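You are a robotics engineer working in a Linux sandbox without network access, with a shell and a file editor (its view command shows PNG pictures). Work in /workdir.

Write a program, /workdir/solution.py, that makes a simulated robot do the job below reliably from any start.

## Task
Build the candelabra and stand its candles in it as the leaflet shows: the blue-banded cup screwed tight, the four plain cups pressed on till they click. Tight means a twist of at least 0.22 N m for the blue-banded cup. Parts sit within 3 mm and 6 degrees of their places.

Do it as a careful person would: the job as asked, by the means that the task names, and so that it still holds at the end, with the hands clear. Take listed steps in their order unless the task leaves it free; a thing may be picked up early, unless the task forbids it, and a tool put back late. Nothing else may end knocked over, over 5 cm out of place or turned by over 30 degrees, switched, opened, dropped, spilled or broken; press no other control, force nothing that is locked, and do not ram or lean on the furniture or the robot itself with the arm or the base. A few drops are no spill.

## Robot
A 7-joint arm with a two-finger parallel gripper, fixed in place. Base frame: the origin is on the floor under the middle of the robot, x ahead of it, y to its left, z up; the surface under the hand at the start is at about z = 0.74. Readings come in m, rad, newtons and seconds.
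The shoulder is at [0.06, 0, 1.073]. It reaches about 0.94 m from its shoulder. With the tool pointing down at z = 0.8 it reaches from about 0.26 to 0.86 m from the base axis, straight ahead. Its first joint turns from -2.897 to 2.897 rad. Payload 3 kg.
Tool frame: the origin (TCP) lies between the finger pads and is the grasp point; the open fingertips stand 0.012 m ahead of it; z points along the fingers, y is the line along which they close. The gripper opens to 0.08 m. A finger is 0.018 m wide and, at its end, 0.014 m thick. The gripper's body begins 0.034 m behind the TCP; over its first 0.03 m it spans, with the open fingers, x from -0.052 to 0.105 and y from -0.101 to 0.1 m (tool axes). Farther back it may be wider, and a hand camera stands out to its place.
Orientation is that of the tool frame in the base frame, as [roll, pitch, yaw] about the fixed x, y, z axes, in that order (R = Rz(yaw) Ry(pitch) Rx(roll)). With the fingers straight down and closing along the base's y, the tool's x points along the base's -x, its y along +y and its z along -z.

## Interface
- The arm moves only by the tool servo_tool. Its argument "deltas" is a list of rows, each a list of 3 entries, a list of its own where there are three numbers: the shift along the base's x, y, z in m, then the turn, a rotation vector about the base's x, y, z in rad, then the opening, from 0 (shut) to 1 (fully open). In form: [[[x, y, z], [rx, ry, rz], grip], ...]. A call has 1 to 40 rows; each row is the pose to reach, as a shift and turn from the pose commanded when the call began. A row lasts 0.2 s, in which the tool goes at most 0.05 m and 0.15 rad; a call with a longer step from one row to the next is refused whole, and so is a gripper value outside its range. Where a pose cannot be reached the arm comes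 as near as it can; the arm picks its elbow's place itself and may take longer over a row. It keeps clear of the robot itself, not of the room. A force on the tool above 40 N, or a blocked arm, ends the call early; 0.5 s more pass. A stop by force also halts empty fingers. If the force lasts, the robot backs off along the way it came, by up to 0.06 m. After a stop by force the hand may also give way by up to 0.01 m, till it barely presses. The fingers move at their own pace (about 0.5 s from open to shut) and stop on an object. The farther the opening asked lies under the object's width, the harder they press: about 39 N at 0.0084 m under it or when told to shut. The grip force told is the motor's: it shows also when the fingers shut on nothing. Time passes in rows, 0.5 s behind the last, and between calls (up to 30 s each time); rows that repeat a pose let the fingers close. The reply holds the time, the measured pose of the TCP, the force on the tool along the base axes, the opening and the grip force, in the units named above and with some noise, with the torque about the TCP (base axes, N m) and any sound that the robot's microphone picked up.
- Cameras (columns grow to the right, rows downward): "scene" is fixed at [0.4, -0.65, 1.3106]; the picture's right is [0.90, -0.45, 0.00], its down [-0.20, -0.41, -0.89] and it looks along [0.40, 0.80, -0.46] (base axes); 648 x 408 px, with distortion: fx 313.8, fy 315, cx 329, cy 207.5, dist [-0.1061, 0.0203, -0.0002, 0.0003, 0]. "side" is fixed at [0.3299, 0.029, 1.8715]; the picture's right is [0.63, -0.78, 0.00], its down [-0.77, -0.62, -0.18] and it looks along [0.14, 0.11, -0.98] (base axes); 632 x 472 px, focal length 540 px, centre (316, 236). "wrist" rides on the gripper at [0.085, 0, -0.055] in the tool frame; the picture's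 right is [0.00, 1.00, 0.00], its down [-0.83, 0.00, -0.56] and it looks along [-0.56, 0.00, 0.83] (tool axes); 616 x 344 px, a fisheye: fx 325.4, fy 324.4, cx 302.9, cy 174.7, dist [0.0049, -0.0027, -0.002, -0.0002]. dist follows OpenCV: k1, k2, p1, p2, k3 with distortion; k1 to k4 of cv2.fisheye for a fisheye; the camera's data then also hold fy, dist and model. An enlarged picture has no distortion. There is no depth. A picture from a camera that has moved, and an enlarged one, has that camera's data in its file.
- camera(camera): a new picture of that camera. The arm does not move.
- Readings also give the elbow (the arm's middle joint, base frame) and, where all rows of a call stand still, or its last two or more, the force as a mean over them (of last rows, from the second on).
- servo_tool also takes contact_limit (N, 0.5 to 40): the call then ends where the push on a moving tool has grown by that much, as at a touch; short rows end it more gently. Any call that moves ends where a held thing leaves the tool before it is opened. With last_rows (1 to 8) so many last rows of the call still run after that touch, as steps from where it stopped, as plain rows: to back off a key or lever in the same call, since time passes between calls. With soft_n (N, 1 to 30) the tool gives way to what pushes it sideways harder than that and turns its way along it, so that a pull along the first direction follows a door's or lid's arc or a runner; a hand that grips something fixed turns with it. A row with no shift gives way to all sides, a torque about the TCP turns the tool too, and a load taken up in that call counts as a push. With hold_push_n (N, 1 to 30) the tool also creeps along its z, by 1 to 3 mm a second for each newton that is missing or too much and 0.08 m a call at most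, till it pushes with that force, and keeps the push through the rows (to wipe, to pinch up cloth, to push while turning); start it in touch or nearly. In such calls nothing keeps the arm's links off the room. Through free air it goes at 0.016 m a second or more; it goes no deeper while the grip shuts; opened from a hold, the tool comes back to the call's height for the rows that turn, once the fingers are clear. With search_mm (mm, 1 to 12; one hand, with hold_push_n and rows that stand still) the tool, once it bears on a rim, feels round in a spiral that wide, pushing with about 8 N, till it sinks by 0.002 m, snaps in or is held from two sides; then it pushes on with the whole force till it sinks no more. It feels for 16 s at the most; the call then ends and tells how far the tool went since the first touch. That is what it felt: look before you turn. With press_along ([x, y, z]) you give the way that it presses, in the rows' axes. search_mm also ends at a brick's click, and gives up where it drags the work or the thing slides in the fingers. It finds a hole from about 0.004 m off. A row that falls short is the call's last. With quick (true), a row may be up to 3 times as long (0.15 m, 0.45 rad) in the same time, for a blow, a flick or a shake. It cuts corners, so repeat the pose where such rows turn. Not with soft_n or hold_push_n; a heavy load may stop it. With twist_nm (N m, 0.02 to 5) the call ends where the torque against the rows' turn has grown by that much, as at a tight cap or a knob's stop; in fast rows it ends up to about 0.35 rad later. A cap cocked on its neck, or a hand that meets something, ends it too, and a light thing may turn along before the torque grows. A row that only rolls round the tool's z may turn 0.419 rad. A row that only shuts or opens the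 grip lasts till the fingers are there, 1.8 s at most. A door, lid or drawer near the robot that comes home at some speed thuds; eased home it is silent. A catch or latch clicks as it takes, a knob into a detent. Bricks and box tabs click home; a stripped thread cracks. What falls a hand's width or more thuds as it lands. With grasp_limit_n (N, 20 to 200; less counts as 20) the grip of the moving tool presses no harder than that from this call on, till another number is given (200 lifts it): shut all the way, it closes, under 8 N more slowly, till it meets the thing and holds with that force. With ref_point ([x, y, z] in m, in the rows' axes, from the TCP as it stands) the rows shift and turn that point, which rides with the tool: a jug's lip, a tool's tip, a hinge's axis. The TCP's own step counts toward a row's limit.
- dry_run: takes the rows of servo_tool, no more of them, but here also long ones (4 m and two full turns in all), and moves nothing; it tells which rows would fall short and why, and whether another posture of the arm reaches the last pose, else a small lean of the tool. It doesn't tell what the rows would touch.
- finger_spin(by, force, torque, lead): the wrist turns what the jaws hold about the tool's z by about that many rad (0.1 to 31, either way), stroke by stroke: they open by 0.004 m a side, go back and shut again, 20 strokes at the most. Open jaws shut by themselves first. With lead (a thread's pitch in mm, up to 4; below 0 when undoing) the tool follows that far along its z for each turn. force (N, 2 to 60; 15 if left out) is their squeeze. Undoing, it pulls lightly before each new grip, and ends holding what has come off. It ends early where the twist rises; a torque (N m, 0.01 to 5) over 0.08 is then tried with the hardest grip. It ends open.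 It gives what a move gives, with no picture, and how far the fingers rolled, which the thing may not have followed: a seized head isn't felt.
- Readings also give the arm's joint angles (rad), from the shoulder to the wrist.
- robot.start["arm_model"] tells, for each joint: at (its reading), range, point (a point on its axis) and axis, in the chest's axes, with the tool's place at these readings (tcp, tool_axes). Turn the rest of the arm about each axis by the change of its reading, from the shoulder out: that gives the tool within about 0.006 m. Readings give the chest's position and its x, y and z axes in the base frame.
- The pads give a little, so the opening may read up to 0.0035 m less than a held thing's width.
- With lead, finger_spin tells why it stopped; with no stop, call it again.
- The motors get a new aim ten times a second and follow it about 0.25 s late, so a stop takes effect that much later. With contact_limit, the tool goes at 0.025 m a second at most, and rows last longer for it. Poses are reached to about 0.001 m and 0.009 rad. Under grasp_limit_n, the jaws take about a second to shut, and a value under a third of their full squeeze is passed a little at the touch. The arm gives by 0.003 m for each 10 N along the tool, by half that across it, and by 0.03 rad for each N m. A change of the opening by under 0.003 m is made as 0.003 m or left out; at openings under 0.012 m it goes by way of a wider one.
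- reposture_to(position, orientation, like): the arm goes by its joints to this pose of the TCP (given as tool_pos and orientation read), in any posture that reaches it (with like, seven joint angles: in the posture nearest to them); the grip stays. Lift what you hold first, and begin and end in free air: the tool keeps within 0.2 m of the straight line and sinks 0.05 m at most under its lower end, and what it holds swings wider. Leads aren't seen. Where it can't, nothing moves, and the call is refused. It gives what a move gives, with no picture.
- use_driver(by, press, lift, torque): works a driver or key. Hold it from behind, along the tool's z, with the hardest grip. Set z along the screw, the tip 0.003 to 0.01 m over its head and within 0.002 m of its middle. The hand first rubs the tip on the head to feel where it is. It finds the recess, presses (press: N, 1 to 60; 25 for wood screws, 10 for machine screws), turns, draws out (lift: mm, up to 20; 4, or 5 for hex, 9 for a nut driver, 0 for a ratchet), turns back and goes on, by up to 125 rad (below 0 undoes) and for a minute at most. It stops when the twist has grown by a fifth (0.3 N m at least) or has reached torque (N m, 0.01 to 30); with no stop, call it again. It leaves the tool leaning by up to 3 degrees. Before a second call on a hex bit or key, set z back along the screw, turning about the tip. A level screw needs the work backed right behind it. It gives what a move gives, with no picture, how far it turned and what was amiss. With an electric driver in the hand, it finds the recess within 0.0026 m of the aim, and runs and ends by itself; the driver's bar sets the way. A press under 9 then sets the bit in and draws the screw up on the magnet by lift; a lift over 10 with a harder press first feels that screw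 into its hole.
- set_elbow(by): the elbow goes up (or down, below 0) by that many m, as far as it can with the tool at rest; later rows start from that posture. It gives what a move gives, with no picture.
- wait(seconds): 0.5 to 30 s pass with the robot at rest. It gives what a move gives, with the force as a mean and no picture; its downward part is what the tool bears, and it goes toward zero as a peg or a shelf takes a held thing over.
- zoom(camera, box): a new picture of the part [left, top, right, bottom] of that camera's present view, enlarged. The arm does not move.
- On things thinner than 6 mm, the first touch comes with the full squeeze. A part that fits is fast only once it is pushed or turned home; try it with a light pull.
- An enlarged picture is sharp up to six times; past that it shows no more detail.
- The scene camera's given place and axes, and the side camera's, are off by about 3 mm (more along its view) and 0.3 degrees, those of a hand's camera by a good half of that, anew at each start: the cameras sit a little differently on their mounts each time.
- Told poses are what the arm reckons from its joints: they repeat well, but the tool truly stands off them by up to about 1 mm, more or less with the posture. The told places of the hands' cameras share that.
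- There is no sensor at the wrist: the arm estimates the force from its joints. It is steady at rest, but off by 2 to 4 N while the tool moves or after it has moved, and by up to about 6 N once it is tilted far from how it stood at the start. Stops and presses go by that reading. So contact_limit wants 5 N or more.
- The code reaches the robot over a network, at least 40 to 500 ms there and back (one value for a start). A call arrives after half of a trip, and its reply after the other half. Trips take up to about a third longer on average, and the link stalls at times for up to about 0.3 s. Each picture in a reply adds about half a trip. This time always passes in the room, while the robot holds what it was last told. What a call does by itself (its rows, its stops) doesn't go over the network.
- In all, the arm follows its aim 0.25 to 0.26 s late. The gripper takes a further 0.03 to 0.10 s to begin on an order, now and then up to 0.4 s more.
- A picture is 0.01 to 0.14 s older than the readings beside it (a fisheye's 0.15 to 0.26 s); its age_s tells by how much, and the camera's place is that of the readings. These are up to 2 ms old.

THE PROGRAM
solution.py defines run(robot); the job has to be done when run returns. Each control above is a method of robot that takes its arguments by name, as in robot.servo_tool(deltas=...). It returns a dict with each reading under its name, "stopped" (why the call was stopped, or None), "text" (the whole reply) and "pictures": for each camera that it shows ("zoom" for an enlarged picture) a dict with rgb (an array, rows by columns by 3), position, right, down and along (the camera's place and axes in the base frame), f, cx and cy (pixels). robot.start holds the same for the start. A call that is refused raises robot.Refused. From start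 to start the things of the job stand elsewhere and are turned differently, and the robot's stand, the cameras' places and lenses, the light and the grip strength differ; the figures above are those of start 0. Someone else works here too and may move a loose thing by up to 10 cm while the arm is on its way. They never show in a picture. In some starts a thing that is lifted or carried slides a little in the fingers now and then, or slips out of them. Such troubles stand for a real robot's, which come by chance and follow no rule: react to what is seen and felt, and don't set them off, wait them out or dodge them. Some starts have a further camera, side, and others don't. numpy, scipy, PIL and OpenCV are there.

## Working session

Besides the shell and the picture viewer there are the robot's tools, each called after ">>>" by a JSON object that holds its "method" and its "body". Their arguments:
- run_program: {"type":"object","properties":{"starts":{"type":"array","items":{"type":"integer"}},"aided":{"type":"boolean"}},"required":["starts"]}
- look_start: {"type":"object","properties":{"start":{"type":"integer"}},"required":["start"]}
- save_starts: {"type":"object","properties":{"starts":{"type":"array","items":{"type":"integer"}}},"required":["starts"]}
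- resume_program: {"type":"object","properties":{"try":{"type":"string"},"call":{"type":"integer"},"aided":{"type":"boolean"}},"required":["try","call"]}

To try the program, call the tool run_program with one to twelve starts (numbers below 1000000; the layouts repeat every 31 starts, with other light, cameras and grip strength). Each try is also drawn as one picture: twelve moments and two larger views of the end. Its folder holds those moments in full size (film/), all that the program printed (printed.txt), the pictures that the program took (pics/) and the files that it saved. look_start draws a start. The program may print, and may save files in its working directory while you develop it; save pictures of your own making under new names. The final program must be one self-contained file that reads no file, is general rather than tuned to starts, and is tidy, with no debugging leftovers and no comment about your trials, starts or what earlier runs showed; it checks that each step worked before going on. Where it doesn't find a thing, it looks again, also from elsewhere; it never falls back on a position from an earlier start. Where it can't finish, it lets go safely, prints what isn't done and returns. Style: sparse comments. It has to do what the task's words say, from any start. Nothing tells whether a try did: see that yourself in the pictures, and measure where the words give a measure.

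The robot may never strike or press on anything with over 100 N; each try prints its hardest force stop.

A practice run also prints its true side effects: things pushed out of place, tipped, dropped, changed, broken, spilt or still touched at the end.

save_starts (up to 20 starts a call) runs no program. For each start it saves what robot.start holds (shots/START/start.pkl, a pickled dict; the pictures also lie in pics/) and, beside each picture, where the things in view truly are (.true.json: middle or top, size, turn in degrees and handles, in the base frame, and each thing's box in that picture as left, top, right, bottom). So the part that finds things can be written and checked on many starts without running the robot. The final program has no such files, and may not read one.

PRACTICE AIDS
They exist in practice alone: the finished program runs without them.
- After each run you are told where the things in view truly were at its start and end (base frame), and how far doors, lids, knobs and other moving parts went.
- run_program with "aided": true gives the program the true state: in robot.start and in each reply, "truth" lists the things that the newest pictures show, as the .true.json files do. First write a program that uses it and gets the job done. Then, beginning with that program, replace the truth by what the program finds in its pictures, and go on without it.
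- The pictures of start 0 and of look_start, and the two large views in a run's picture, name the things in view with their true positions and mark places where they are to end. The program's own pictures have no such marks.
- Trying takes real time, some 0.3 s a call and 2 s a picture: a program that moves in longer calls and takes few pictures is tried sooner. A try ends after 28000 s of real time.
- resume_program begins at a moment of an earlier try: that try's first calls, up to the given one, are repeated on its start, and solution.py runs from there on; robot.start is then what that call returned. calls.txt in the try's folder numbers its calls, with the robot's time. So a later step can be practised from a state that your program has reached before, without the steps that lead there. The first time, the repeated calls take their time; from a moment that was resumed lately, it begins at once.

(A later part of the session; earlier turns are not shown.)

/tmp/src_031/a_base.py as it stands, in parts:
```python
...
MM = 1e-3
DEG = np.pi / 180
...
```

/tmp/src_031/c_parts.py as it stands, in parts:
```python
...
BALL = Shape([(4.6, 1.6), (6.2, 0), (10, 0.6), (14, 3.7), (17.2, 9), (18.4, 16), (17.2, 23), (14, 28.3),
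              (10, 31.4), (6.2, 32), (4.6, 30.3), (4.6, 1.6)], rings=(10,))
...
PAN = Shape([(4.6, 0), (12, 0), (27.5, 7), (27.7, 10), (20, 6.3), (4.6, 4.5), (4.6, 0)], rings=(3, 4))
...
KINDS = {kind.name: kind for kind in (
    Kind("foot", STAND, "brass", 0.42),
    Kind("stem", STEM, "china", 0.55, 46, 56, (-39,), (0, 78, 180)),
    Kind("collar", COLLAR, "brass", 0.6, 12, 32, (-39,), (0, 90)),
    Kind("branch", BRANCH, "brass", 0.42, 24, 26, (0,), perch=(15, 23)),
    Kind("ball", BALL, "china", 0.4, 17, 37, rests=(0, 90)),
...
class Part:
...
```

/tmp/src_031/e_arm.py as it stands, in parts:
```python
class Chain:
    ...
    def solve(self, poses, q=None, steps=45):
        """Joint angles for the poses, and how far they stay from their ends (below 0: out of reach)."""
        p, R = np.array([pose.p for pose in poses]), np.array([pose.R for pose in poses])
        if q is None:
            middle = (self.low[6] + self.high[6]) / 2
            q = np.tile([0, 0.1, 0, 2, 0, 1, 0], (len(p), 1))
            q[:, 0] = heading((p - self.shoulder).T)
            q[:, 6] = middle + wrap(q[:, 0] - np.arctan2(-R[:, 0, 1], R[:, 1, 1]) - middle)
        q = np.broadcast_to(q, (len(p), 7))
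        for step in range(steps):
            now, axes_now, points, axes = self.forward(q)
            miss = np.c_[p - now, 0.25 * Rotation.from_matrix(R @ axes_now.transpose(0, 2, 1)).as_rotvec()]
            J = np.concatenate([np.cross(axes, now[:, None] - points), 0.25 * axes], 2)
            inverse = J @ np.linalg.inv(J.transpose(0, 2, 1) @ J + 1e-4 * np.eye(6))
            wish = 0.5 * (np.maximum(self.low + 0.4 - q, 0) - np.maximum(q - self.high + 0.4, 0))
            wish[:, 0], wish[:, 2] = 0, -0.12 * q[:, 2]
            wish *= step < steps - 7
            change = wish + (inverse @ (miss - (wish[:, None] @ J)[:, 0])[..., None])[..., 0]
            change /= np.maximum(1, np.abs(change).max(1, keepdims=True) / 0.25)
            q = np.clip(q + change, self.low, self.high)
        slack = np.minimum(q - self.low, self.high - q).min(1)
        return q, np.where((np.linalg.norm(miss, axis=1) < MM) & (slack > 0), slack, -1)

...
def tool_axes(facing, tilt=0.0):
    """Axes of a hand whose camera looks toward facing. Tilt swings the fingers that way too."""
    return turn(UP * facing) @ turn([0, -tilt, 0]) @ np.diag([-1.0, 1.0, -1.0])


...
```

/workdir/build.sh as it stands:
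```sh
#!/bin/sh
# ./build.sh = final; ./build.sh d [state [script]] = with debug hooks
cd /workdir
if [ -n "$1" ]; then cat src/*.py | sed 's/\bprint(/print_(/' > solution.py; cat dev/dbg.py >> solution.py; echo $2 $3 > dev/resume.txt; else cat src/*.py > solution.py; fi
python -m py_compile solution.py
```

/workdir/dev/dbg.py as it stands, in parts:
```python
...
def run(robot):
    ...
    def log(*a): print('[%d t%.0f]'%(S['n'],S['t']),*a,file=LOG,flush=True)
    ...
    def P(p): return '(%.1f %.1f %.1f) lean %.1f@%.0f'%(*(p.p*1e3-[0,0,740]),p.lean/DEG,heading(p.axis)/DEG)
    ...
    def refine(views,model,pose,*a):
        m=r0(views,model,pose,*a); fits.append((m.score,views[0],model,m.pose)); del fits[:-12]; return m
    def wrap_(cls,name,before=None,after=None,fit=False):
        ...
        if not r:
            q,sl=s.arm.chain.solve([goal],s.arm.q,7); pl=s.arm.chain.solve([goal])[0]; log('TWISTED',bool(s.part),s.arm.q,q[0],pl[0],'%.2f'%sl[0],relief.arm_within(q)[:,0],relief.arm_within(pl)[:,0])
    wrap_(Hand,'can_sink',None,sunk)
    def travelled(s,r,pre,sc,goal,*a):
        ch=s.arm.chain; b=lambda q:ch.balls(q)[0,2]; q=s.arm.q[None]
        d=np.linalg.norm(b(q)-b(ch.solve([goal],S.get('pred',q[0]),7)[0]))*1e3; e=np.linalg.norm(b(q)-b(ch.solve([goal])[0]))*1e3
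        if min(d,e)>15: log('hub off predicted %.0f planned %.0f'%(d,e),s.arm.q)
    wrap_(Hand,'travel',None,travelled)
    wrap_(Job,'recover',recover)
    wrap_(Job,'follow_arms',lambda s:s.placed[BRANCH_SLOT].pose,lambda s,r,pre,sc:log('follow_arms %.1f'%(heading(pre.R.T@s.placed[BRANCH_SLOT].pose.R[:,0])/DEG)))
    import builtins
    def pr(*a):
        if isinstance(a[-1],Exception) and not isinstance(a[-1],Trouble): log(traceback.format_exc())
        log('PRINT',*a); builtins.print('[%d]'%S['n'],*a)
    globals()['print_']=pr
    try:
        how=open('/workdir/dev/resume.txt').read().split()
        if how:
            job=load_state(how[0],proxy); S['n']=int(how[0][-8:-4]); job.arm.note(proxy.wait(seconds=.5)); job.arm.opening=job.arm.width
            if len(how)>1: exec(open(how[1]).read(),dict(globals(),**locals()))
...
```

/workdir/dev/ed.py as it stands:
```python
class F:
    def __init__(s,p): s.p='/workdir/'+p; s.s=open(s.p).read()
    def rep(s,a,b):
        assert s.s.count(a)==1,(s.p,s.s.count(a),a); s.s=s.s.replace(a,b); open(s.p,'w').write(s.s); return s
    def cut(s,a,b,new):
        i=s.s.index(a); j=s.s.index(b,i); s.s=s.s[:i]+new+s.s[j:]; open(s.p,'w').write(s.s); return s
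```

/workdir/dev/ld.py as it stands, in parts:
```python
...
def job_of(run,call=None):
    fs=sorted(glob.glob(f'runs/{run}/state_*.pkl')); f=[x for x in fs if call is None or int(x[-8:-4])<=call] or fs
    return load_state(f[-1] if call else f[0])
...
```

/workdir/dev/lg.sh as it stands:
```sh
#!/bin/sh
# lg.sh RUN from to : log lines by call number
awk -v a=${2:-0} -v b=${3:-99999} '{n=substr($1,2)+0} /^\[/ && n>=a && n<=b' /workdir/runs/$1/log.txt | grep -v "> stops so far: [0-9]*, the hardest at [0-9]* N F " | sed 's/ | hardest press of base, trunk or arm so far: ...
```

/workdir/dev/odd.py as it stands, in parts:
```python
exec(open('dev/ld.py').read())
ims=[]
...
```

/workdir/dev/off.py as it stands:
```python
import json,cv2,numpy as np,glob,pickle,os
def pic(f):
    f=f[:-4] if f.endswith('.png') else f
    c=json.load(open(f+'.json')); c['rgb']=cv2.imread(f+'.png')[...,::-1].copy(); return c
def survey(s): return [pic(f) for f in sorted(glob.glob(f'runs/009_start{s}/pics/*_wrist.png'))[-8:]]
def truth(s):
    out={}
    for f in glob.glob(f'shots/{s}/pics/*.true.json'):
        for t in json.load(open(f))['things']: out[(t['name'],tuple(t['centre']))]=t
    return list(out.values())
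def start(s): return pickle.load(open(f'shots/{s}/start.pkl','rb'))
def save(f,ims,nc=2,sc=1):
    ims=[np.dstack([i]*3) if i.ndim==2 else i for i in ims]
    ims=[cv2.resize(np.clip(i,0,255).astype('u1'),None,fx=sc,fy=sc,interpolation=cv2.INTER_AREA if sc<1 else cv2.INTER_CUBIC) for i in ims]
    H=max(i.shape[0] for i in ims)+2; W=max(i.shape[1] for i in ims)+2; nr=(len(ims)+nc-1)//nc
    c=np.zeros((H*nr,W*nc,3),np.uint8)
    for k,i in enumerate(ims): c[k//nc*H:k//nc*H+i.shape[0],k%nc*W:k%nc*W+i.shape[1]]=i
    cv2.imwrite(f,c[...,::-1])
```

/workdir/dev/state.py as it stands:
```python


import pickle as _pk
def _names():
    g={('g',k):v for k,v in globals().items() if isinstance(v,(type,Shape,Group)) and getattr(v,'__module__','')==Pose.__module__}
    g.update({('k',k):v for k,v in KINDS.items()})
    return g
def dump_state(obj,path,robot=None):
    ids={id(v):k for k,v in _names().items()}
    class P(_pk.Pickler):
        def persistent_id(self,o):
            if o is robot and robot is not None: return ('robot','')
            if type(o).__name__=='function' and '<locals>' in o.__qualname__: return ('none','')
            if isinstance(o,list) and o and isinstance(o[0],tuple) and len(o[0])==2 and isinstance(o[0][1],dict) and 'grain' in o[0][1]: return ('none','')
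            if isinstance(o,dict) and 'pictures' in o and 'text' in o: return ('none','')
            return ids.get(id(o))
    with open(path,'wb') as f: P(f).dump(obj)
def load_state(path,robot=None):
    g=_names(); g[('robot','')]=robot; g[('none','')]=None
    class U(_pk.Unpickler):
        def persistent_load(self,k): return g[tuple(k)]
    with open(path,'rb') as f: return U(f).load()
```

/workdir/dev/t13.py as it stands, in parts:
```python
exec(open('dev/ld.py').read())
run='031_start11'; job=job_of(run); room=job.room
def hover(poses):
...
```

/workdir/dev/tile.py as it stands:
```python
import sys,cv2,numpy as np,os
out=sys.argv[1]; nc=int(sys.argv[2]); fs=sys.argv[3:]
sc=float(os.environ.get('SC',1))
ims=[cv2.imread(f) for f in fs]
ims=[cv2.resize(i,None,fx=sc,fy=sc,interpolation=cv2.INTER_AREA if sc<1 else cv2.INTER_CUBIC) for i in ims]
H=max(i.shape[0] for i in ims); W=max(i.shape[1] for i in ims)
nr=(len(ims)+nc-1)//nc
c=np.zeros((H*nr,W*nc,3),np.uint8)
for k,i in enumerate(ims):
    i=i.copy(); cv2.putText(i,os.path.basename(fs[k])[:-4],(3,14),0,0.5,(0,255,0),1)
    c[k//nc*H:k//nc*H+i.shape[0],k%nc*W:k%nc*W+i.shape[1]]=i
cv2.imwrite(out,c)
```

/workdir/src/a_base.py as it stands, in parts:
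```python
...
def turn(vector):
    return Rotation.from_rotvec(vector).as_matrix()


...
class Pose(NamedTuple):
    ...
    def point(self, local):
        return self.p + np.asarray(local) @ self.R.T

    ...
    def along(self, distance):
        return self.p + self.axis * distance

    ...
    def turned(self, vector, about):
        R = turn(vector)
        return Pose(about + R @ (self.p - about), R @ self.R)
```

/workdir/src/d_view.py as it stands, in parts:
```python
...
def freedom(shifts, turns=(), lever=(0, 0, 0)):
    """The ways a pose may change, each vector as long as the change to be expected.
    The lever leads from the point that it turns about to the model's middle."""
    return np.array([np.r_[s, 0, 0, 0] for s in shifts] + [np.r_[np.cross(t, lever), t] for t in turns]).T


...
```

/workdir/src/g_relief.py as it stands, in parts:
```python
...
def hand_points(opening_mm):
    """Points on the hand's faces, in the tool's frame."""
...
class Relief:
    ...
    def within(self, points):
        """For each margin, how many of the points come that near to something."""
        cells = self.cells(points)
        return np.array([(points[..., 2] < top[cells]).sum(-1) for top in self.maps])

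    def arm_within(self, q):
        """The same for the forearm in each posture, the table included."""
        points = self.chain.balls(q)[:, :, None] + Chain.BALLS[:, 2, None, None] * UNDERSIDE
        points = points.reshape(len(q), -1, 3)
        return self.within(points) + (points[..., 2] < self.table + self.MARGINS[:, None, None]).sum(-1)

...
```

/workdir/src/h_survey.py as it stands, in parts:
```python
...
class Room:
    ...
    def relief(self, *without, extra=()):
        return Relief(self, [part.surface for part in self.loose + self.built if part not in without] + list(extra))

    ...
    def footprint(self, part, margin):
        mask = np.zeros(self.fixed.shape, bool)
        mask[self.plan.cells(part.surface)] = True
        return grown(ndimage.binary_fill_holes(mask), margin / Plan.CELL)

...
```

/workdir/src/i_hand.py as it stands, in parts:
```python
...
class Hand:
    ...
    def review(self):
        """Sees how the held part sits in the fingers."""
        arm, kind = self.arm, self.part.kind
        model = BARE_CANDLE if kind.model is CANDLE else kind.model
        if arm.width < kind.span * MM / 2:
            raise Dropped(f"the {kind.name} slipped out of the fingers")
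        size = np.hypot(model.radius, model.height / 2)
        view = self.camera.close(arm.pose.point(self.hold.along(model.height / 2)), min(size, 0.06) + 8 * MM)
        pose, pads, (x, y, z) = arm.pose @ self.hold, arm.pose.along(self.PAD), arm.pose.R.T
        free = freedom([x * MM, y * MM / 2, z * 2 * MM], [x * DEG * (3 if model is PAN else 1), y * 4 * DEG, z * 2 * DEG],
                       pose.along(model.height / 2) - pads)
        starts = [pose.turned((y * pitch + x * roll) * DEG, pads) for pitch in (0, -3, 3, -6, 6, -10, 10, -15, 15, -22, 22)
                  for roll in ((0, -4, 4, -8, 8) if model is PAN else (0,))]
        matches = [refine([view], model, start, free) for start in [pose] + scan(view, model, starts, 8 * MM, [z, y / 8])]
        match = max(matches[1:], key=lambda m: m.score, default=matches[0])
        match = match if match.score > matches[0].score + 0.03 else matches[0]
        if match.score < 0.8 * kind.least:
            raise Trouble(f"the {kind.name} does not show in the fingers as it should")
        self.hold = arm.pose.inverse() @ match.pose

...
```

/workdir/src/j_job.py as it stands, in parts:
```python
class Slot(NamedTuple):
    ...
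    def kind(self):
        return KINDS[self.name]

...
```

View /workdir/pics/t.png

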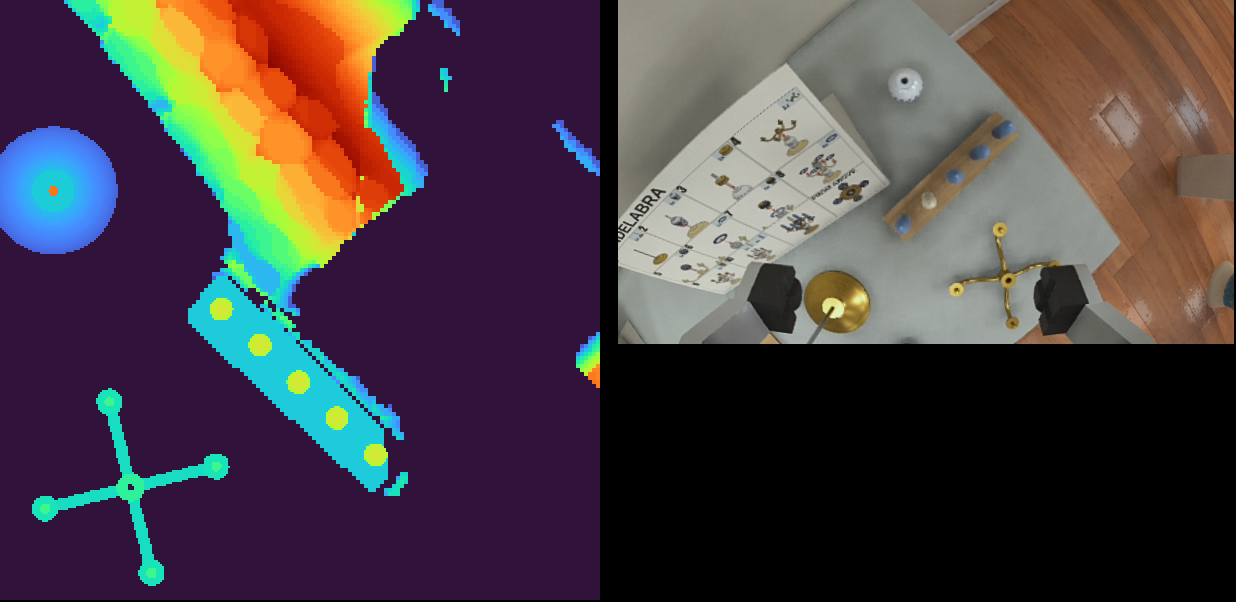

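```bash
cd /workdir && cat > dev/t14.py <<'E'
exec(open('dev/ld.py').read())
job=job_of('031_start11'); room,hand=job.room,job.hand; ch=job.arm.chain
p=Part(KINDS['stem'],Pose(np.array([.915,.267,.74]))); room.loose.append(p); room.fixed[room.footprint(p,.012)]=0
rel=room.relief(p); P=[];K=[]
for hd in range(-15,100,15):
  for t in (22,30,39,45,55):
    for sg in (-1,1):
        R=tool_axes((hd+90-90*sg)*DEG,sg*t*DEG)
        P.append(Pose(p.pose.along(.05)-R[:,2]*.003,R)); K.append((hd,t*sg))
H=np.array([rel.within(x.point(hand_points(66))) for x in P]); print([(K[i],H[i].tolist()) for i in range(len(P)) if H[i,0]==0])
src=open('src/e_arm.py').read().replace('-0.12 * q[:, 2]','-0.0 * q[:, 2]'); ns=dict(globals()); exec(src,ns); solve=ns['Chain'].solve
rng=np.random.default_rng(0); out=[]
for i in np.nonzero(H[:,0]==0)[0]:
    q0=rng.uniform(ch.low,ch.high,(150,7)); q0[:,0]=.3; q0[:,1]=1; q0[:,3]=1
    q,sl=solve(ch,[P[i]]*150,q0,60); A=rel.arm_within(q).T
    for j in np.argsort(A@[100,30,10,3,1]+1e6*(sl<.03))[:3]:
        if sl[j]>.03: print(K[i],A[j],q[j],'%.2f'%sl[j])
E
python dev/t14.py
```

```text
[((45, -22), [0, 42, 134, 215, 393]), ((45, 22), [0, 0, 50, 170, 426]), ((45, -30), [0, 44, 119, 197, 358]), ((45, 30), [0, 0, 49, 148, 439]), ((45, -39), [0, 48, 112, 182, 336]), ((45, -45), [0, 51, 109, 179, 330]), ((60, -22), [0, 0, 6, 76, 251]), ((60, 22), [0, 0, 0, 35, 260]), ((60, -30), [0, 0, 1, 53, 205]), ((60, 30), [0, 0, 0, 16, 270]), ((60, -39), [0, 0, 0, 35, 178]), ((60, 39), [0, 2, 19, 71, 339]), ((60, -45), [0, 0, 0, 21, 166]), ((60, -55), [0, 0, 6, 45, 315]), ((75, -22), [0, 0, 0, 0, 73]), ((75, 22), [0, 0, 0, 0, 62]), ((75, -30), [0, 0, 0, 0, 41]), ((75, 30), [0, 0, 0, 0, 54]), ((75, -39), [0, 0, 0, 0, 15]), ((75, 39), [0, 0, 3, 28, 113]), ((75, -45), [0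, 0, 0, 0, 21]), ((75, 45), [0, 6, 22, 66, 188]), ((75, -55), [0, 0, 0, 24, 185]), ((90, -22), [0, 0, 0, 0, 0]), ((90, 22), [0, 0, 0, 0, 0]), ((90, -30), [0, 0, 0, 0, 0]), ((90, 30), [0, 0, 0, 0, 0]), ((90, -39), [0, 0, 0, 0, 1]), ((90, 39), [0, 0, 0, 0, 4]), ((90, -45), [0, 0, 0, 0, 27]), ((90, 45), [0, 0, 0, 0, 60]), ((90, -55), [0, 0, 0, 21, 156]), ((90, 55), [0, 0, 0, 2, 124])]
```

```bash
cd /workdir && cat > dev/t14.py <<'E'
exec(open('dev/ld.py').read())
job=job_of('031_start11'); room,hand=job.room,job.hand; ch=job.arm.chain
p=Part(KINDS['stem'],Pose(np.array([.915,.267,.74]))); room.loose.append(p); room.fixed[room.footprint(p,.012)]=0
rel=room.relief(p); P=[];K=[]
for hd in range(-15,61,15):
  for t in (39,47,55,65):
    for spin in range(-180,180,15):
        R=tool_axes((hd+180)*DEG,-t*DEG)@turn([0,0,spin*DEG])
        P.append(Pose(p.pose.along(.053)-R[:,2]*.003,R)); K.append((hd,t,spin))
H=np.array([rel.within(x.point(hand_points(66))) for x in P]); low=np.array([x.point(hand_points(66))[:,2].min() for x in P])
src=open('src/e_arm.py').read().replace('-0.12 * q[:, 2]','-0.0 * q[:, 2]'); ns=dict(globals()); exec(src,ns); solve=ns['Chain'].solve
ch.low[3]=.45
rng=np.random.default_rng(0); out=[]
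for i in np.nonzero((H[:,0]==0)&(low>.742))[0]:
    q0=rng.uniform(ch.low,ch.high,(40,7)); q0[:,0]=.3; q0[:,1]=1; q0[:,3]=1
    q,sl=solve(ch,[P[i]]*40,q0,50); A=rel.arm_within(q).T; c=A@[100,30,10,3,1]+1e6*(sl<.03); j=c.argmin()
    if sl[j]>.03: out.append((c[j]+H[i]@[100,30,10,1,.2],K[i],H[i],A[j],q[j],'%.2f'%sl[j]))
print(len(out))
for o in sorted(out,key=lambda o:o[0])[:25]: print(*o[1:])
E
python dev/t14.py
```

```text
45
(30, 39, 120) [  0   0   0   0 144] [ 0  1  3 12 34] [ 0.21  1.49  0.25  0.59 -0.02  0.41 -1.41] 0.14
(30, 39, 105) [  0   0   0   5 176] [ 0  1  3 12 31] [ 0.22  1.49  0.2   0.59  0.05  0.41 -1.7 ] 0.14
(30, 39, 45) [  0   0   0  15 268] [ 0  1  4 12 31] [ 0.22  1.49  0.2   0.6   0.06  0.41 -2.75] 0.15
(30, 39, 90) [  0   0   0  33 259] [ 0  1  3 12 31] [ 0.26  1.49  0.11  0.59  0.19  0.42 -2.01] 0.14
(30, 39, 60) [  0   0   2  33 236] [ 0  1  3 11 33] [ 0.25  1.49  0.13  0.59  0.15  0.41 -2.52] 0.14
(30, 39, 75) [  0   0   5  51 289] [ 0  1  4 12 32] [ 0.23  1.49  0.18  0.59  0.08  0.41 -2.23] 0.14
(45, 47, 135) [  0   0   0   2 217] [ 1  3  8 16 35] [ 0.27  1.52  0.05  0.52  0.77  0.49 -1.9 ] 0.07
(30, 39, -60) [  0   0  12  60 438] [ 0  2  3 12 32] [0.22 1.49 0.21 0.6  0.03 0.41 1.71] 0.15
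(30, 39, -150) [  0   0  17  62 461] [ 0  1  3 11 32] [0.25 1.49 0.13 0.59 0.15 0.42 0.1 ] 0.14
(45, 47, 45) [  0   0   0   2 218] [ 1  5  7 18 39] [ 0.19  1.51  0.29  0.58  0.47  0.43 -3.41] 0.13
(45, 47, -30) [  0   0   5  53 304] [ 1  4  7 17 37] [0.22 1.51 0.21 0.56 0.58 0.45 1.54] 0.11
(15, 39, 75) [  0   0   0  12 228] [ 2  3  8 21 78] [ 0.49  1.53 -0.48  0.59  0.66  0.42 -1.99] 0.14
(15, 39, 105) [  0   0   0   7 214] [ 1  6 10 21 84] [ 0.42  1.49 -0.29  0.63  0.39  0.38 -1.39] 0.18
(45, 47, 60) [  0   2  10  35 259] [ 1  3  6 16 34] [ 0.3   1.53 -0.04  0.5   0.87  0.51 -3.22] 0.05
(15, 39, 45) [  0   0   0  21 307] [ 2  4  6 18 77] [ 0.52  1.57 -0.64  0.56  0.85  0.46 -2.55] 0.11
(15, 39, 60) [  0   0   0  17 233] [ 2  5  6 18 76] [ 0.53  1.57 -0.66  0.56  0.88  0.46 -2.29] 0.11
(15, 39, 90) [  0   0   0   3 162] [ 3  3  6 19 76] [ 0.52  1.56 -0.63  0.56  0.84  0.46 -1.76] 0.11
(45, 47, 30) [  0   0   7  51 270] [ 2  5  9 20 54] [ 0.02  1.59  0.77  0.6  -0.26  0.4  -3.42] 0.14
(45, 47, 120) [  0   1   7  40 234] [ 2  5  9 20 54] [ 0.02  1.59  0.77  0.6  -0.26  0.41 -1.85] 0.14
(30, 39, 135) [  0   9  33  82 328] [ 0  1  3 11 32] [ 0.25  1.49  0.13  0.59  0.15  0.42 -1.21] 0.14
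(30, 39, 30) [  0   8  35  93 371] [ 0  1  3 12 34] [ 0.21  1.49  0.24  0.6  -0.01  0.41 -2.99] 0.15
(30, 47, 120) [  0   0   0   8 248] [ 3  9 19 29 80] [ 0.32  1.45  0.02  0.7   0.62  0.23 -1.81] 0.25
(0, 39, 75) [  0   0   0   1 241] [  3  10  15  34 104] [ 0.45  1.56 -0.43  0.48  0.17  0.49 -1.38] 0.03
(0, 39, 60) [  0   0   0   0 287] [  3  10  16  36 104] [ 0.42  1.55 -0.35  0.49  0.06  0.49 -1.61] 0.04
(0, 39, 45) [  0   0   2  33 416] [  3   8  17  33 108] [ 0.45  1.57 -0.46  0.48  0.21  0.49 -1.91] 0.03
```

```bash
cd /workdir && W=170 dev/lg.sh 031_start8 225 300 | grep -v "touch F" | head -70
```

```text
[226 t463] sight branch 0.75 (510.7 324.5 112.0) lean 0.2@78 [ 0.2 -0.5 -0.4]
[226 t463] == done fit branch in the middle  real 455 cpu 105
[229 t471] sight ball 0.89 (372.5 241.0 1.9) lean 0.0@0 [1.5 0.5 0.4]
[232 t480] shut w33.9
[232 t480] GRASP ball (373.2 241.2 22.4) f-150 t12 w33.9 22N q [ 0.9  0.4 -0.2  2.6  0.3  0.4 -3.2]
[235 t486] review 0.90 d [ 6.5  0.  -1.4] turn [ 0. 21. -0.] w33.9
[236 t486] seat 0.95 (510.6 325.1 142.4) lean 0.0@0 [0.1 0.2 0. ]
[237 t490] lower from (510.8 325.1 195.1) lean 0.0@-43
[238 t492] lowered False 49.1 (511.0 325.0 191.5) lean 0.0@-43 F [ 0.7 -1.8  1.8]
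[241 t497] review 0.88 d [ 0.  -0.1 -0.1] turn [ 0.1 -0.6 -0.1] w33.9
[242 t497] seat 0.93 (511.0 325.2 142.4) lean 0.0@0 [0.4 0.1 0. ]
[243 t500] lower from (510.7 325.2 195.4) lean 0.0@155
[244 t502] lowered False 49.0 (510.9 325.5 191.4) lean 0.0@155 F [ 0.5 -1.2  0.9]
[247 t507] review 0.91 d [-6.2  0.1  2.7] turn [ -0.1 -21.   -0. ] w33.9
[248 t507] seat 0.98 (510.9 325.3 142.4) lean 0.0@0 [-0.1  0.1  0. ]
[249 t511] lower from (509.4 324.4 195.5) lean 0.0@49
[250 t514] lowered False 45.8 (510.6 324.4 188.3) lean 0.0@-175 F [3.4 2.  2.1]
[253 t519] review 0.88 d [ 6.2 -0.1 -2.7] turn [-0.1 20.6  0. ] w33.9
[254 t519] seat 0.98 (510.8 325.2 142.4) lean 0.0@0 [-0.2 -0.1  0. ]
[255 t522] lower from (511.8 324.9 195.5) lean 0.0@-29
[256 t524] lowered False 49.0 (511.8 324.6 191.4) lean 0.0@-29 F [ 0.6 -0.9  1.4]
[259 t530] review 0.86 d [-0.2  0.   0.1] turn [ 0.1 -0.5 -0.1] w33.9
[260 t530] seat 0.91 (511.4 324.9 142.4) lean 0.0@0 [ 0.7 -0.3  0. ]
[261 t532] lower from (510.6 323.6 195.6) lean 0.0@165
[262 t535] lowered False 49.0 (510.7 323.9 191.4) lean 0.0@171 F [ 0.  -0.7  1.9]
[265 t540] review 0.91 d [ 0.2  0.1 -0.1] turn [-0.   0.1  0. ] w33.9
[266 t540] seat 0.98 (510.8 324.9 142.4) lean 0.0@0 [-0.6 -0.   0. ]
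[267 t544] lower from (511.8 326.5 195.7) lean 0.0@9
[268 t546] lowered False 49.2 (511.8 326.5 191.6) lean 0.0@15 F [1.2 0.  1.8]
[269 t548] PRINT ball in the middle: the ball does not go on
[269 t548] RECOVER (1,) w33.9 (512.9 325.3 239.8) f135 t32
[274 t560] RELEASE (661.7 55.5 23.4) f140 t32 part (660.9 56.1 2.7) lean 0.0@-5 w33.9 q [ 0.3  0.9 -0.4  1.5  0.7  1.3 -2.8]
[280 t570] follow_foot 0.5564414 [0. 0. 0.]
```

```bash
cd /workdir && W=170 dev/lg.sh 031_start8 380 430 | grep -v "touch F" | grep -i -B1 -A6 "ball" | head -40; grep -h "ball" runs/0{29,30,31}_start*/log.txt | grep GRASP | cut -c1-80;  grep -h -A3 "GRASP ball" runs/0{29,30,31}_start*/log.txt | grep review | cut -c1-100; python dev/tile.py pics/t.png 3 runs/031_start8/fits/02{29,35,47}_*.jpg
```

```text
[383 t755] sight ball 0.81 (511.7 325.7 143.0) lean 0.7@-144 [0.7 0.6 0.6]
[383 t755] == done fit ball in the middle  real 754 cpu 156
[384 t762] TWISTED False [ 0.8  0.   0.3  2.2 -0.   0.9  1.9] [ 0.9  0.5  0.2  2.3 -0.3  0.4  2.1] [ 1.3  0.5 -0.2  2.3  0.3  0.4  1.7] -1.00 [0 0 0 0 0] [0 0 0 0 0]
[389 t771] sight pan 0.99 (288.0 473.1 20.1) lean 0.2@-142 [ 1.  -1.1 -0.5]
[392 t779] shut w52.3
[392 t779] GRASP pan (287.9 472.1 31.3) f-45 t-0 w52.3 21N q [ 1.2  0.5 -0.1  2.3  0.1  0.3  1.8]
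[395 t786] review 0.97 d [ 0.4 -0.2 -0.1] turn [ 1.1 -0.1  0. ] w52.3
[396 t786] seat 0.94 (510.9 325.2 174.4) lean 0.0@0 [-0.1  0.1  0. ]
[337 t620] GRASP ball (428.0 94.8 20.6) f15 t-0 w35.7 39N q [ 0.5  0.3 -0.1  2.7
[275 t455] GRASP ball (419.4 178.3 21.8) f30 t-12 w33.9 31N q [ 0.8  0.4 -0.3  2
[338 t605] GRASP ball (443.4 553.5 22.1) f-30 t0 w36.3 31N q [ 1.1  0.8 -0.1  1.
[419 t741] GRASP ball (429.5 286.0 21.4) f165 t-0 w36.3 28N q [ 0.7  0.4 -0.   2
[305 t570] GRASP ball (334.0 309.2 22.9) f150 t0 w34.7 43N q [ 0.6  0.4  0.1  2.
[854 t1559] GRASP ball (675.7 98.2 22.2) f90 t-0 w36.2 43N q [ 0.2  0.7 -0.   1.
[161 t277] GRASP ball (421.0 176.6 20.8) f-15 t-12 w33.9 30N q [0.4 0.4 0.1 2.6 
[259 t510] GRASP ball (427.8 652.0 20.4) f-45 t-1 w36.3 31N q [ 0.8  1.1  0.4  1
[210 t426] GRASP ball (331.4 310.3 21.4) f-30 t0 w34.7 43N q [ 0.9  0.4 -0.   2.
[285 t618] GRASP ball (309.3 309.3 23.5) f65 t-12 w36.2 43N q [ 1.1  0.4 -0.2  2
[299 t659] GRASP ball (522.8 148.9 20.7) f54 t30 w36.0 43N q [ 0.3  0.5  0.1  2.
[313 t697] GRASP ball (512.2 159.4 19.9) f-15 t-0 w36.3 43N q [ 0.4  0.5 -0.1  2
[451 t939] GRASP ball (523.7 152.7 20.3) f120 t-0 w36.4 43N q [ 0.3  0.5  0.   2
[625 t1249] GRASP ball (538.1 153.6 20.9) f120 t0 w34.8 43N q [ 0.3  0.5  0.   2
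[778 t1513] GRASP ball (525.0 149.4 20.4) f120 t-0 w36.3 43N q [ 0.3  0.5  0.   
[929 t1778] GRASP ball (529.3 153.1 21.4) f45 t0 w36.2 43N q [ 0.3  0.5 -0.   2.
[1091 t2071] GRASP ball (517.2 147.6 19.9) f120 t-0 w34.7 43N q [ 0.3  0.5  0.  
[1239 t2335] GRASP ball (526.1 150.3 20.4) f-30 t0 w36.2 43N q [ 0.4  0.5 -0.1  
[1390 t2601] GRASP ball (527.1 144.7 20.4) f-30 t-0 w35.2 43N q [ 0.4  0.5 -0.1 
[186 t396] GRASP ball (494.6 237.0 20.2) f15 t-0 w35.5 26N q [ 0.9  0.5 -0.3  2.
[890 t1762] GRASP ball (452.5 206.3 19.2) f-30 t-0 w36.6 26N q [ 0.6  0.4 -0.1  
[259 t495] GRASP ball (519.0 -162.1 19.7) f-45 t-0 w35.0 41N q [-0.2  0.5 -0.1  
[283 t539] GRASP ball (240.6 490.6 21.8) f-135 t0 w35.3 22N q [ 1.   0.5  0.2  2
[273 t505] GRASP ball (452.5 259.9 19.3) f-150 t-0 w35.9 34N q [ 0.6  0.5 -0.   
[183 t384] GRASP ball (494.2 237.0 21.2) f15 t-0 w35.2 26N q [ 0.4  0.5  0.1  2.
[266 t588] GRASP ball (447.3 207.6 20.2) f150 t0 w36.0 26N q [ 0.2  0.4  0.2  2.
[244 t444] GRASP ball (325.0 277.3 20.8) f-105 t12 w35.1 26N q [ 1.   0.3 -0.1  
[232 t480] GRASP ball (373.2 241.2 22.4) f-150 t12 w33.9 22N q [ 0.9  0.4 -0.2  
[371 t730] GRASP ball (653.8 62.1 21.8) f-30 t-0 w35.9 22N q [ 0.2  0.7 -0.1  2.
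[340 t626] review 0.87 d [ 0.3 -0.  -0.4] turn [ 0.1 -1.1 -0. ] w35.7
[278 t463] review 0.88 d [-0.7 -0.3 -0. ] turn [ 0.  -1.1  0. ] w33.9
[341 t611] review 0.80 d [-0.3 -0.1  0.5] turn [ 0.1 -1.3  0. ] w36.3
[422 t747] review 0.85 d [ 0.2 -0.1 -0.2] turn [ 0.3 -1.   0. ] w36.3
[308 t579] review 0.93 d [-0.2 -0.1  1.2] turn [ 0.1 -0.7  0. ] w34.7
[857 t1566] review 0.80 d [-0.4 -0.   0.7] turn [ 0.1 -1.2  0. ] w36.2
[165 t287] review 0.81 d [-0.5 -0.   0.1] turn [-0.  -1.3 -0. ] w33.9
[262 t517] review 0.82 d [-1.1  0.1 -0.6] turn [-0.1 -2.4 -0. ] w36.3
[289 t626] review 0.66 d [-0.2 -0.1  2.1] turn [-0.1  0.5  0.4] w36.2
[303 t672] review 0.72 d [0.3 0.1 0.3] turn [-0.   0.7 -0.1] w36.0
[316 t703] review 0.65 d [-0.2 -0.1 -2.3] turn [-0.  -2.7 -0. ] w36.3
[454 t946] review 0.80 d [ 7.   0.1 -3.6] turn [-0.7 22.9  0. ] w36.4
[628 t1255] review 0.67 d [ 7.2 -0.2 -0.6] turn [-0.  23.4  0. ] w34.8
[781 t1520] review 0.70 d [ 5.2 -0.1 -2.5] turn [-0.2 16.3  0. ] w36.3
[932 t1786] review 0.62 d [-5.1 -0.1 -0.9] turn [ -0.3 -17.5  -0. ] w36.2
[1094 t2078] review 0.74 d [ 7.   0.1 -2. ] turn [-0.1 22.   0. ] w34.7
[1242 t2342] review 0.56 d [-0.2 -0.  -1. ] turn [-0.1 -1.2 -0. ] w36.2
[1393 t2608] review 0.85 d [-0.7 -0.1 -0.3] turn [-0.1 -2.1  0. ] w35.2
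[189 t402] review 0.84 d [-1.1  0.1 -0.4] turn [-0.1 -2.2  0. ] w35.5
[893 t1768] review 0.80 d [-0.6 -0.2 -1.1] turn [ 0.2 -1.8 -0. ] w36.6
[262 t501] review 0.83 d [-0.3 -0.  -0.5] turn [-0.1 -2.  -0. ] w35.0
[286 t545] review 0.80 d [ 0.4 -0.1 -0.2] turn [-0.1 -0.3 -0. ] w35.3
[276 t511] review 0.87 d [ 0.1  0.  -1.6] turn [ 0.2 -1.6  0. ] w35.9
[186 t390] review 0.83 d [-0.7  0.   0.3] turn [ 0.  -1.7  0. ] w35.2
[269 t595] review 0.87 d [ 0.4  0.1 -1.2] turn [-0.2 -0.9 -0. ] w36.0
[247 t450] review 0.80 d [0.4 0.1 0.4] turn [ 0.1 -1.7 -0. ] w35.1
[235 t486] review 0.90 d [ 6.5  0.  -1.4] turn [ 0. 21. -0.] w33.9
[374 t738] review 0.87 d [ 0.  -0.1  0.3] turn [ 0.  -1.2  0. ] w35.9
```

View /workdir/pics/t.png

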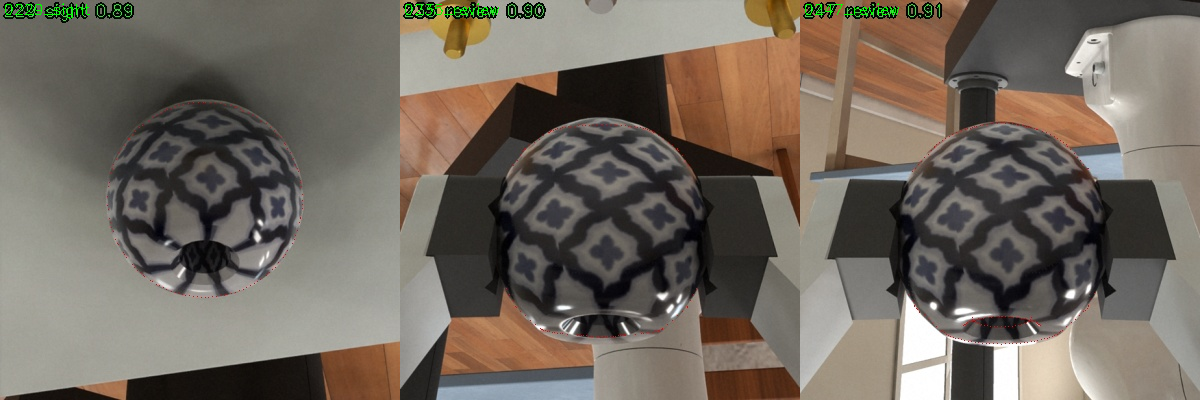

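```bash
cd /workdir && cat > /tmp/e.py <<'E'
exec(open('/workdir/dev/ed.py').read())
f=F('src/i_hand.py')
f.cut('        free = freedom([x * MM, y * MM / 2','        matches = [refine([view], model, start, free) for start in [pose]','''        turns = [x * DEG * (3 if model is PAN else 1), y * 4 * DEG, z * 2 * DEG]
        free = freedom([x * MM, y * MM / 2, z * 2 * MM], turns, pose.along(model.height / 2) - pads)
        pitches = [0] if model is BALL else [0, -3, 3, -6, 6, -10, 10, -15, 15, -22, 22]
        rolls = [0, -4, 4, -8, 8] if model is PAN else [0]
        starts = [pose.turned((y * pitch + x * roll) * DEG, pads) for pitch, roll in product(pitches, rolls)]
''')
f=F('dev/dbg.py')
f.rep("    wrap_(Job,'recover',recover)\n","    wrap_(Job,'recover',recover)\n    wrap_(Job,'set_aside',lambda s,part,*a:log('SET_ASIDE',part.kind.name,P(part.pose)))\n    wrap_(Hand,'take',lambda s,part,tilts,*a:tilts or log('PINCH'))\n")
E
python /tmp/e.py; ./build.sh d
```

```text
(no output)
```

>>> {"method": "run_program", "body": {"starts": [6,7,10,12], "aided": true}}

```text
start 6: the program ran to its end; ended at 1885 s after 869 calls; force stops 0; side effects: none; picture: runs/032_start6/film.png
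truly, at the start (base frame, m): candelabra foot middle [0.6, 0.462, 0.834], turned 105.0 degrees; china stem middle [0.766, 0.006, 0.775], turned 0.0 degrees; brass collar middle [0.425, 0.405, 0.747], turned -71.0 degrees; four-armed branch middle [0.637, 0.149, 0.765], turned -156.0 degrees; china ball middle [0.468, 0.345, 0.756], turned 47.0 degrees; drip pan middle [0.179, 0.594, 0.765], turned -45.0 degrees; blue taper candle middle [0.8, 0.242, 0.796], turned -47.0 degrees; drip pan middle [0.24, 0.532, 0.765], turned -45.0 degrees; blue taper candle middle [0.836, 0.203, 0.796], turned -47.0 degrees; drip pan middle [0.301, 0.47, 0.765], turned -45.0 degrees; blue taper candle middle [0.872, 0.164, 0.796], turned -47.0 degrees; drip pan middle [0.264, 0.618, 0.765], turned -45.0 degrees; blue taper candle middle [0.728, 0.321, 0.796], turned -47.0 degrees; drip pan middle [0.326, 0.555, 0.765], turned -45.0 degrees; cream taper candle middle [0.764, 0.282, 0.796], turned -47.0 degrees; plain brass cup middle [0.293, 0.677, 0.762], turned 150.0 degrees
truly, at the end (base frame, m): candelabra foot middle [0.6, 0.462, 0.834], turned 104.0 degrees; china stem middle [0.6, 0.463, 0.803], turned -4.0 degrees; brass collar middle [0.6, 0.462, 0.845], turned -15.0 degrees; four-armed branch middle [0.6, 0.462, 0.861], turned 176.0 degrees; china ball middle [0.6, 0.463, 0.898], turned 49.0 degrees; drip pan middle [0.601, 0.462, 0.919], turned -50.0 degrees; blue taper candle middle [0.606, 0.55, 0.943], turned -32.0 degrees; drip pan middle [0.513, 0.469, 0.877], turned -75.0 degrees; blue taper candle middle [0.512, 0.469, 0.943], turned -47.0 degrees; drip pan middle [0.688, 0.456, 0.877], turned -10.0 degrees; blue taper candle middle [0.594, 0.374, 0.943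], turned -43.0 degrees; drip pan middle [0.607, 0.55, 0.877], turned -105.0 degrees; blue taper candle middle [0.688, 0.456, 0.943], turned 147.0 degrees; drip pan middle [0.594, 0.375, 0.877], turned -41.0 degrees; cream taper candle middle [0.599, 0.462, 0.985], turned -52.0 degrees; plain brass cup middle [0.594, 0.374, 0.895], turned -107.0 degrees
[195] stem in the middle: the part slipped out of the fingers
[574] plain cup on arm 4: the part slipped out of the fingers
[869] The candelabra is built and its candles stand.

start 7: the program ran to its end; ended at 2292 s after 1278 calls; force stops 0; side effects: none; picture: runs/032_start7/film.png
truly, at the start (base frame, m): candelabra foot middle [0.506, 0.34, 0.834], turned -115.0 degrees; china stem middle [0.69, -0.086, 0.775], turned -89.0 degrees; brass collar middle [0.119, 0.399, 0.747], turned -65.0 degrees; four-armed branch middle [0.585, 0.12, 0.765], turned -52.0 degrees; china ball middle [0.325, 0.278, 0.756], turned -44.0 degrees; drip pan middle [0.139, 0.504, 0.765], turned -44.0 degrees; blue taper candle middle [0.759, 0.171, 0.796], turned -43.0 degrees; drip pan middle [0.201, 0.443, 0.765], turned -44.0 degrees; blue taper candle middle [0.798, 0.135, 0.796], turned -43.0 degrees; drip pan middle [0.264, 0.382, 0.765], turned -44.0 degrees; blue taper candle middle [0.837, 0.099, 0.796], turned -43.0 degrees; drip pan middle [0.224, 0.529, 0.765], turned -44.0 degrees; blue taper candle middle [0.682, 0.243, 0.796], turned -43.0 degrees; drip pan middle [0.287, 0.468, 0.765], turned -44.0 degrees; cream taper candle middle [0.72, 0.207, 0.796], turned -43.0 degrees; plain brass cup middle [0.36, 0.647, 0.754], turned 146.0 degrees
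truly, at the end (base frame, m): candelabra foot middle [0.507, 0.34, 0.834], turned -115.0 degrees; china stem middle [0.507, 0.341, 0.803], turned -82.0 degrees; brass collar middle [0.507, 0.34, 0.845], turned -59.0 degrees; four-armed branch middle [0.507, 0.341, 0.861], turned -7.0 degrees; china ball middle [0.507, 0.341, 0.898], turned -68.0 degrees; drip pan middle [0.507, 0.341, 0.919], turned -38.0 degrees; blue taper candle middle [0.519, 0.428, 0.943], turned -45.0 degrees; drip pan middle [0.497, 0.254, 0.877], turned -15.0 degrees; blue taper candle middle [0.496, 0.253, 0.943], turned -42.0 degrees; drip pan middle [0.595, 0.33, 0.877], turned -58.0 degrees; blue taper candle middle [0.595, 0.329, 0.943], turned -41.0 degrees; drip pan middle [0.518, 0.428, 0.877], turned -31.0 degrees; blue taper candle middle [0.42, 0.352, 0.943], turned -43.0 degrees; drip pan middle [0.42, 0.352, 0.877], turned -90.0 degrees; cream taper candle middle [0.507, 0.34, 0.985], turned -50.0 degrees; plain brass cup middle [0.594, 0.33, 0.895], turned 105.0 degrees
[629] blue candle on arm 2: the blue candle is no longer where it was
[774] blue candle on arm 4: the blue candle is no longer where it was
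[882] cream candle in the middle: no cream candle was found
[967] cream candle in the middle: no cream candle was found
[1112] cream candle in the middle: no cream candle was found
[1278] The candelabra is built and its candles stand.

start 10: the program ran to its end; ended at 1607 s after 747 calls; force stops 0; side effects: none; picture: runs/032_start10/film.png
truly, at the start (base frame, m): candelabra foot middle [0.406, 0.504, 0.834], turned -125.0 degrees; china stem middle [0.647, 0.169, 0.775], turned -58.0 degrees; brass collar middle [0.072, 0.567, 0.747], turned 157.0 degrees; four-armed branch middle [0.504, 0.276, 0.765], turned 3.0 degrees; china ball middle [0.24, 0.49, 0.756], turned -15.0 degrees; drip pan middle [0.054, 0.719, 0.765], turned -47.0 degrees; blue taper candle middle [0.67, 0.409, 0.796], turned -48.0 degrees; drip pan middle [0.114, 0.655, 0.765], turned -47.0 degrees; blue taper candle middle [0.705, 0.37, 0.796], turned -48.0 degrees; drip pan middle [0.173, 0.592, 0.765], turned -47.0 degrees; blue taper candle middle [0.74, 0.33, 0.796], turned -48.0 degrees; drip pan middle [0.141, 0.741, 0.765], turned -47.0 degrees; blue taper candle middle [0.6, 0.489, 0.796], turned -48.0 degrees; drip pan middle [0.201, 0.677, 0.765], turned -47.0 degrees; cream taper candle middle [0.635, 0.449, 0.796], turned -48.0 degrees; plain brass cup middle [0.339, 0.623, 0.754], turned 122.0 degrees
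truly, at the end (base frame, m): candelabra foot middle [0.405, 0.505, 0.834], turned -126.0 degrees; china stem middle [0.405, 0.505, 0.803], turned -58.0 degrees; brass collar middle [0.405, 0.506, 0.845], turned 119.0 degrees; four-armed branch middle [0.405, 0.505, 0.861], turned 9.0 degrees; china ball middle [0.405, 0.505, 0.898], turned -24.0 degrees; drip pan middle [0.405, 0.505, 0.919], turned -53.0 degrees; blue taper candle middle [0.318, 0.491, 0.943], turned -31.0 degrees; drip pan middle [0.318, 0.491, 0.877], turned -15.0 degrees; blue taper candle middle [0.391, 0.592, 0.943], turned -33.0 degrees; drip pan middle [0.492, 0.519, 0.877], turned 10.0 degrees; blue taper candle middle [0.492, 0.519, 0.943], turned -44.0 degrees; drip pan middle [0.419, 0.418, 0.877], turned -46.0 degrees; blue taper candle middle [0.419, 0.418, 0.943], turned -45.0 degrees; drip pan middle [0.391, 0.592, 0.877], turned -80.0 degrees; cream taper candle middle [0.405, 0.505, 0.985], turned -53.0 degrees; plain brass cup middle [0.492, 0.519, 0.895], turned 88.0 degrees
[424] plain cup on arm 1: the part slipped out of the fingers
[600] plain cup on arm 4: the part slipped out of the fingers
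[747] The candelabra is built and its candles stand.

start 12: the program ran to its end; ended at 2500 s after 1339 calls; force stops 0; side effects: none; picture: runs/032_start12/film.png
truly, at the start (base frame, m): candelabra foot middle [0.478, 0.445, 0.834], turned -59.0 degrees; china stem middle [0.831, 0.216, 0.775], turned -15.0 degrees; brass collar middle [0.423, 0.338, 0.747], turned -1.0 degrees; four-armed branch middle [0.576, 0.124, 0.765], turned 0.0 degrees; china ball middle [0.453, 0.26, 0.756], turned -116.0 degrees; drip pan middle [0.09, 0.593, 0.765], turned -44.0 degrees; blue taper candle middle [0.725, 0.209, 0.796], turned -45.0 degrees; drip pan middle [0.153, 0.533, 0.765], turned -44.0 degrees; blue taper candle middle [0.762, 0.171, 0.796], turned -45.0 degrees; drip pan middle [0.215, 0.473, 0.765], turned -44.0 degrees; blue taper candle middle [0.8, 0.134, 0.796], turned -45.0 degrees; drip pan middle [0.175, 0.62, 0.765], turned -44.0 degrees; blue taper candle middle [0.65, 0.284, 0.796], turned -45.0 degrees; drip pan middle [0.238, 0.559, 0.765], turned -44.0 degrees; cream taper candle middle [0.687, 0.246, 0.796], turned -45.0 degrees; plain brass cup middle [0.336, 0.393, 0.754], turned -159.0 degrees
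truly, at the end (base frame, m): candelabra foot middle [0.479, 0.445, 0.834], turned -59.0 degrees; china stem middle [0.479, 0.445, 0.803], turned -100.0 degrees; brass collar middle [0.479, 0.445, 0.845], turned -6.0 degrees; four-armed branch middle [0.479, 0.445, 0.861], turned 1.0 degrees; china ball middle [0.478, 0.445, 0.898], turned -118.0 degrees; drip pan middle [0.391, 0.443, 0.877], turned -36.0 degrees; blue taper candle middle [0.477, 0.533, 0.943], turned -38.0 degrees; drip pan middle [0.568, 0.447, 0.877], turned -33.0 degrees; blue taper candle middle [0.567, 0.447, 0.943], turned -48.0 degrees; drip pan middle [0.479, 0.445, 0.919], turned -43.0 degrees; blue taper candle middle [0.391, 0.443, 0.943], turned -52.0 degrees; drip pan middle [0.477, 0.533, 0.877], turned -52.0 degrees; blue taper candle middle [0.481, 0.357, 0.943], turned -50.0 degrees; drip pan middle [0.481, 0.358, 0.877], turned -79.0 degrees; cream taper candle middle [0.479, 0.444, 0.985], turned -58.0 degrees; plain brass cup middle [0.391, 0.443, 0.895], turned -120.0 degrees
[255] branch in the middle: the branch does not show in the fingers as it should
[366] branch in the middle: the branch is no longer where it was
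[704] plain cup on arm 2: the fingers met something beside the plain cup
[838] plain cup on arm 2: the plain cup is no longer where it was
[1047] plain cup on arm 3: the part slipped out of the fingers
[1339] The candelabra is built and its candles stand.
```

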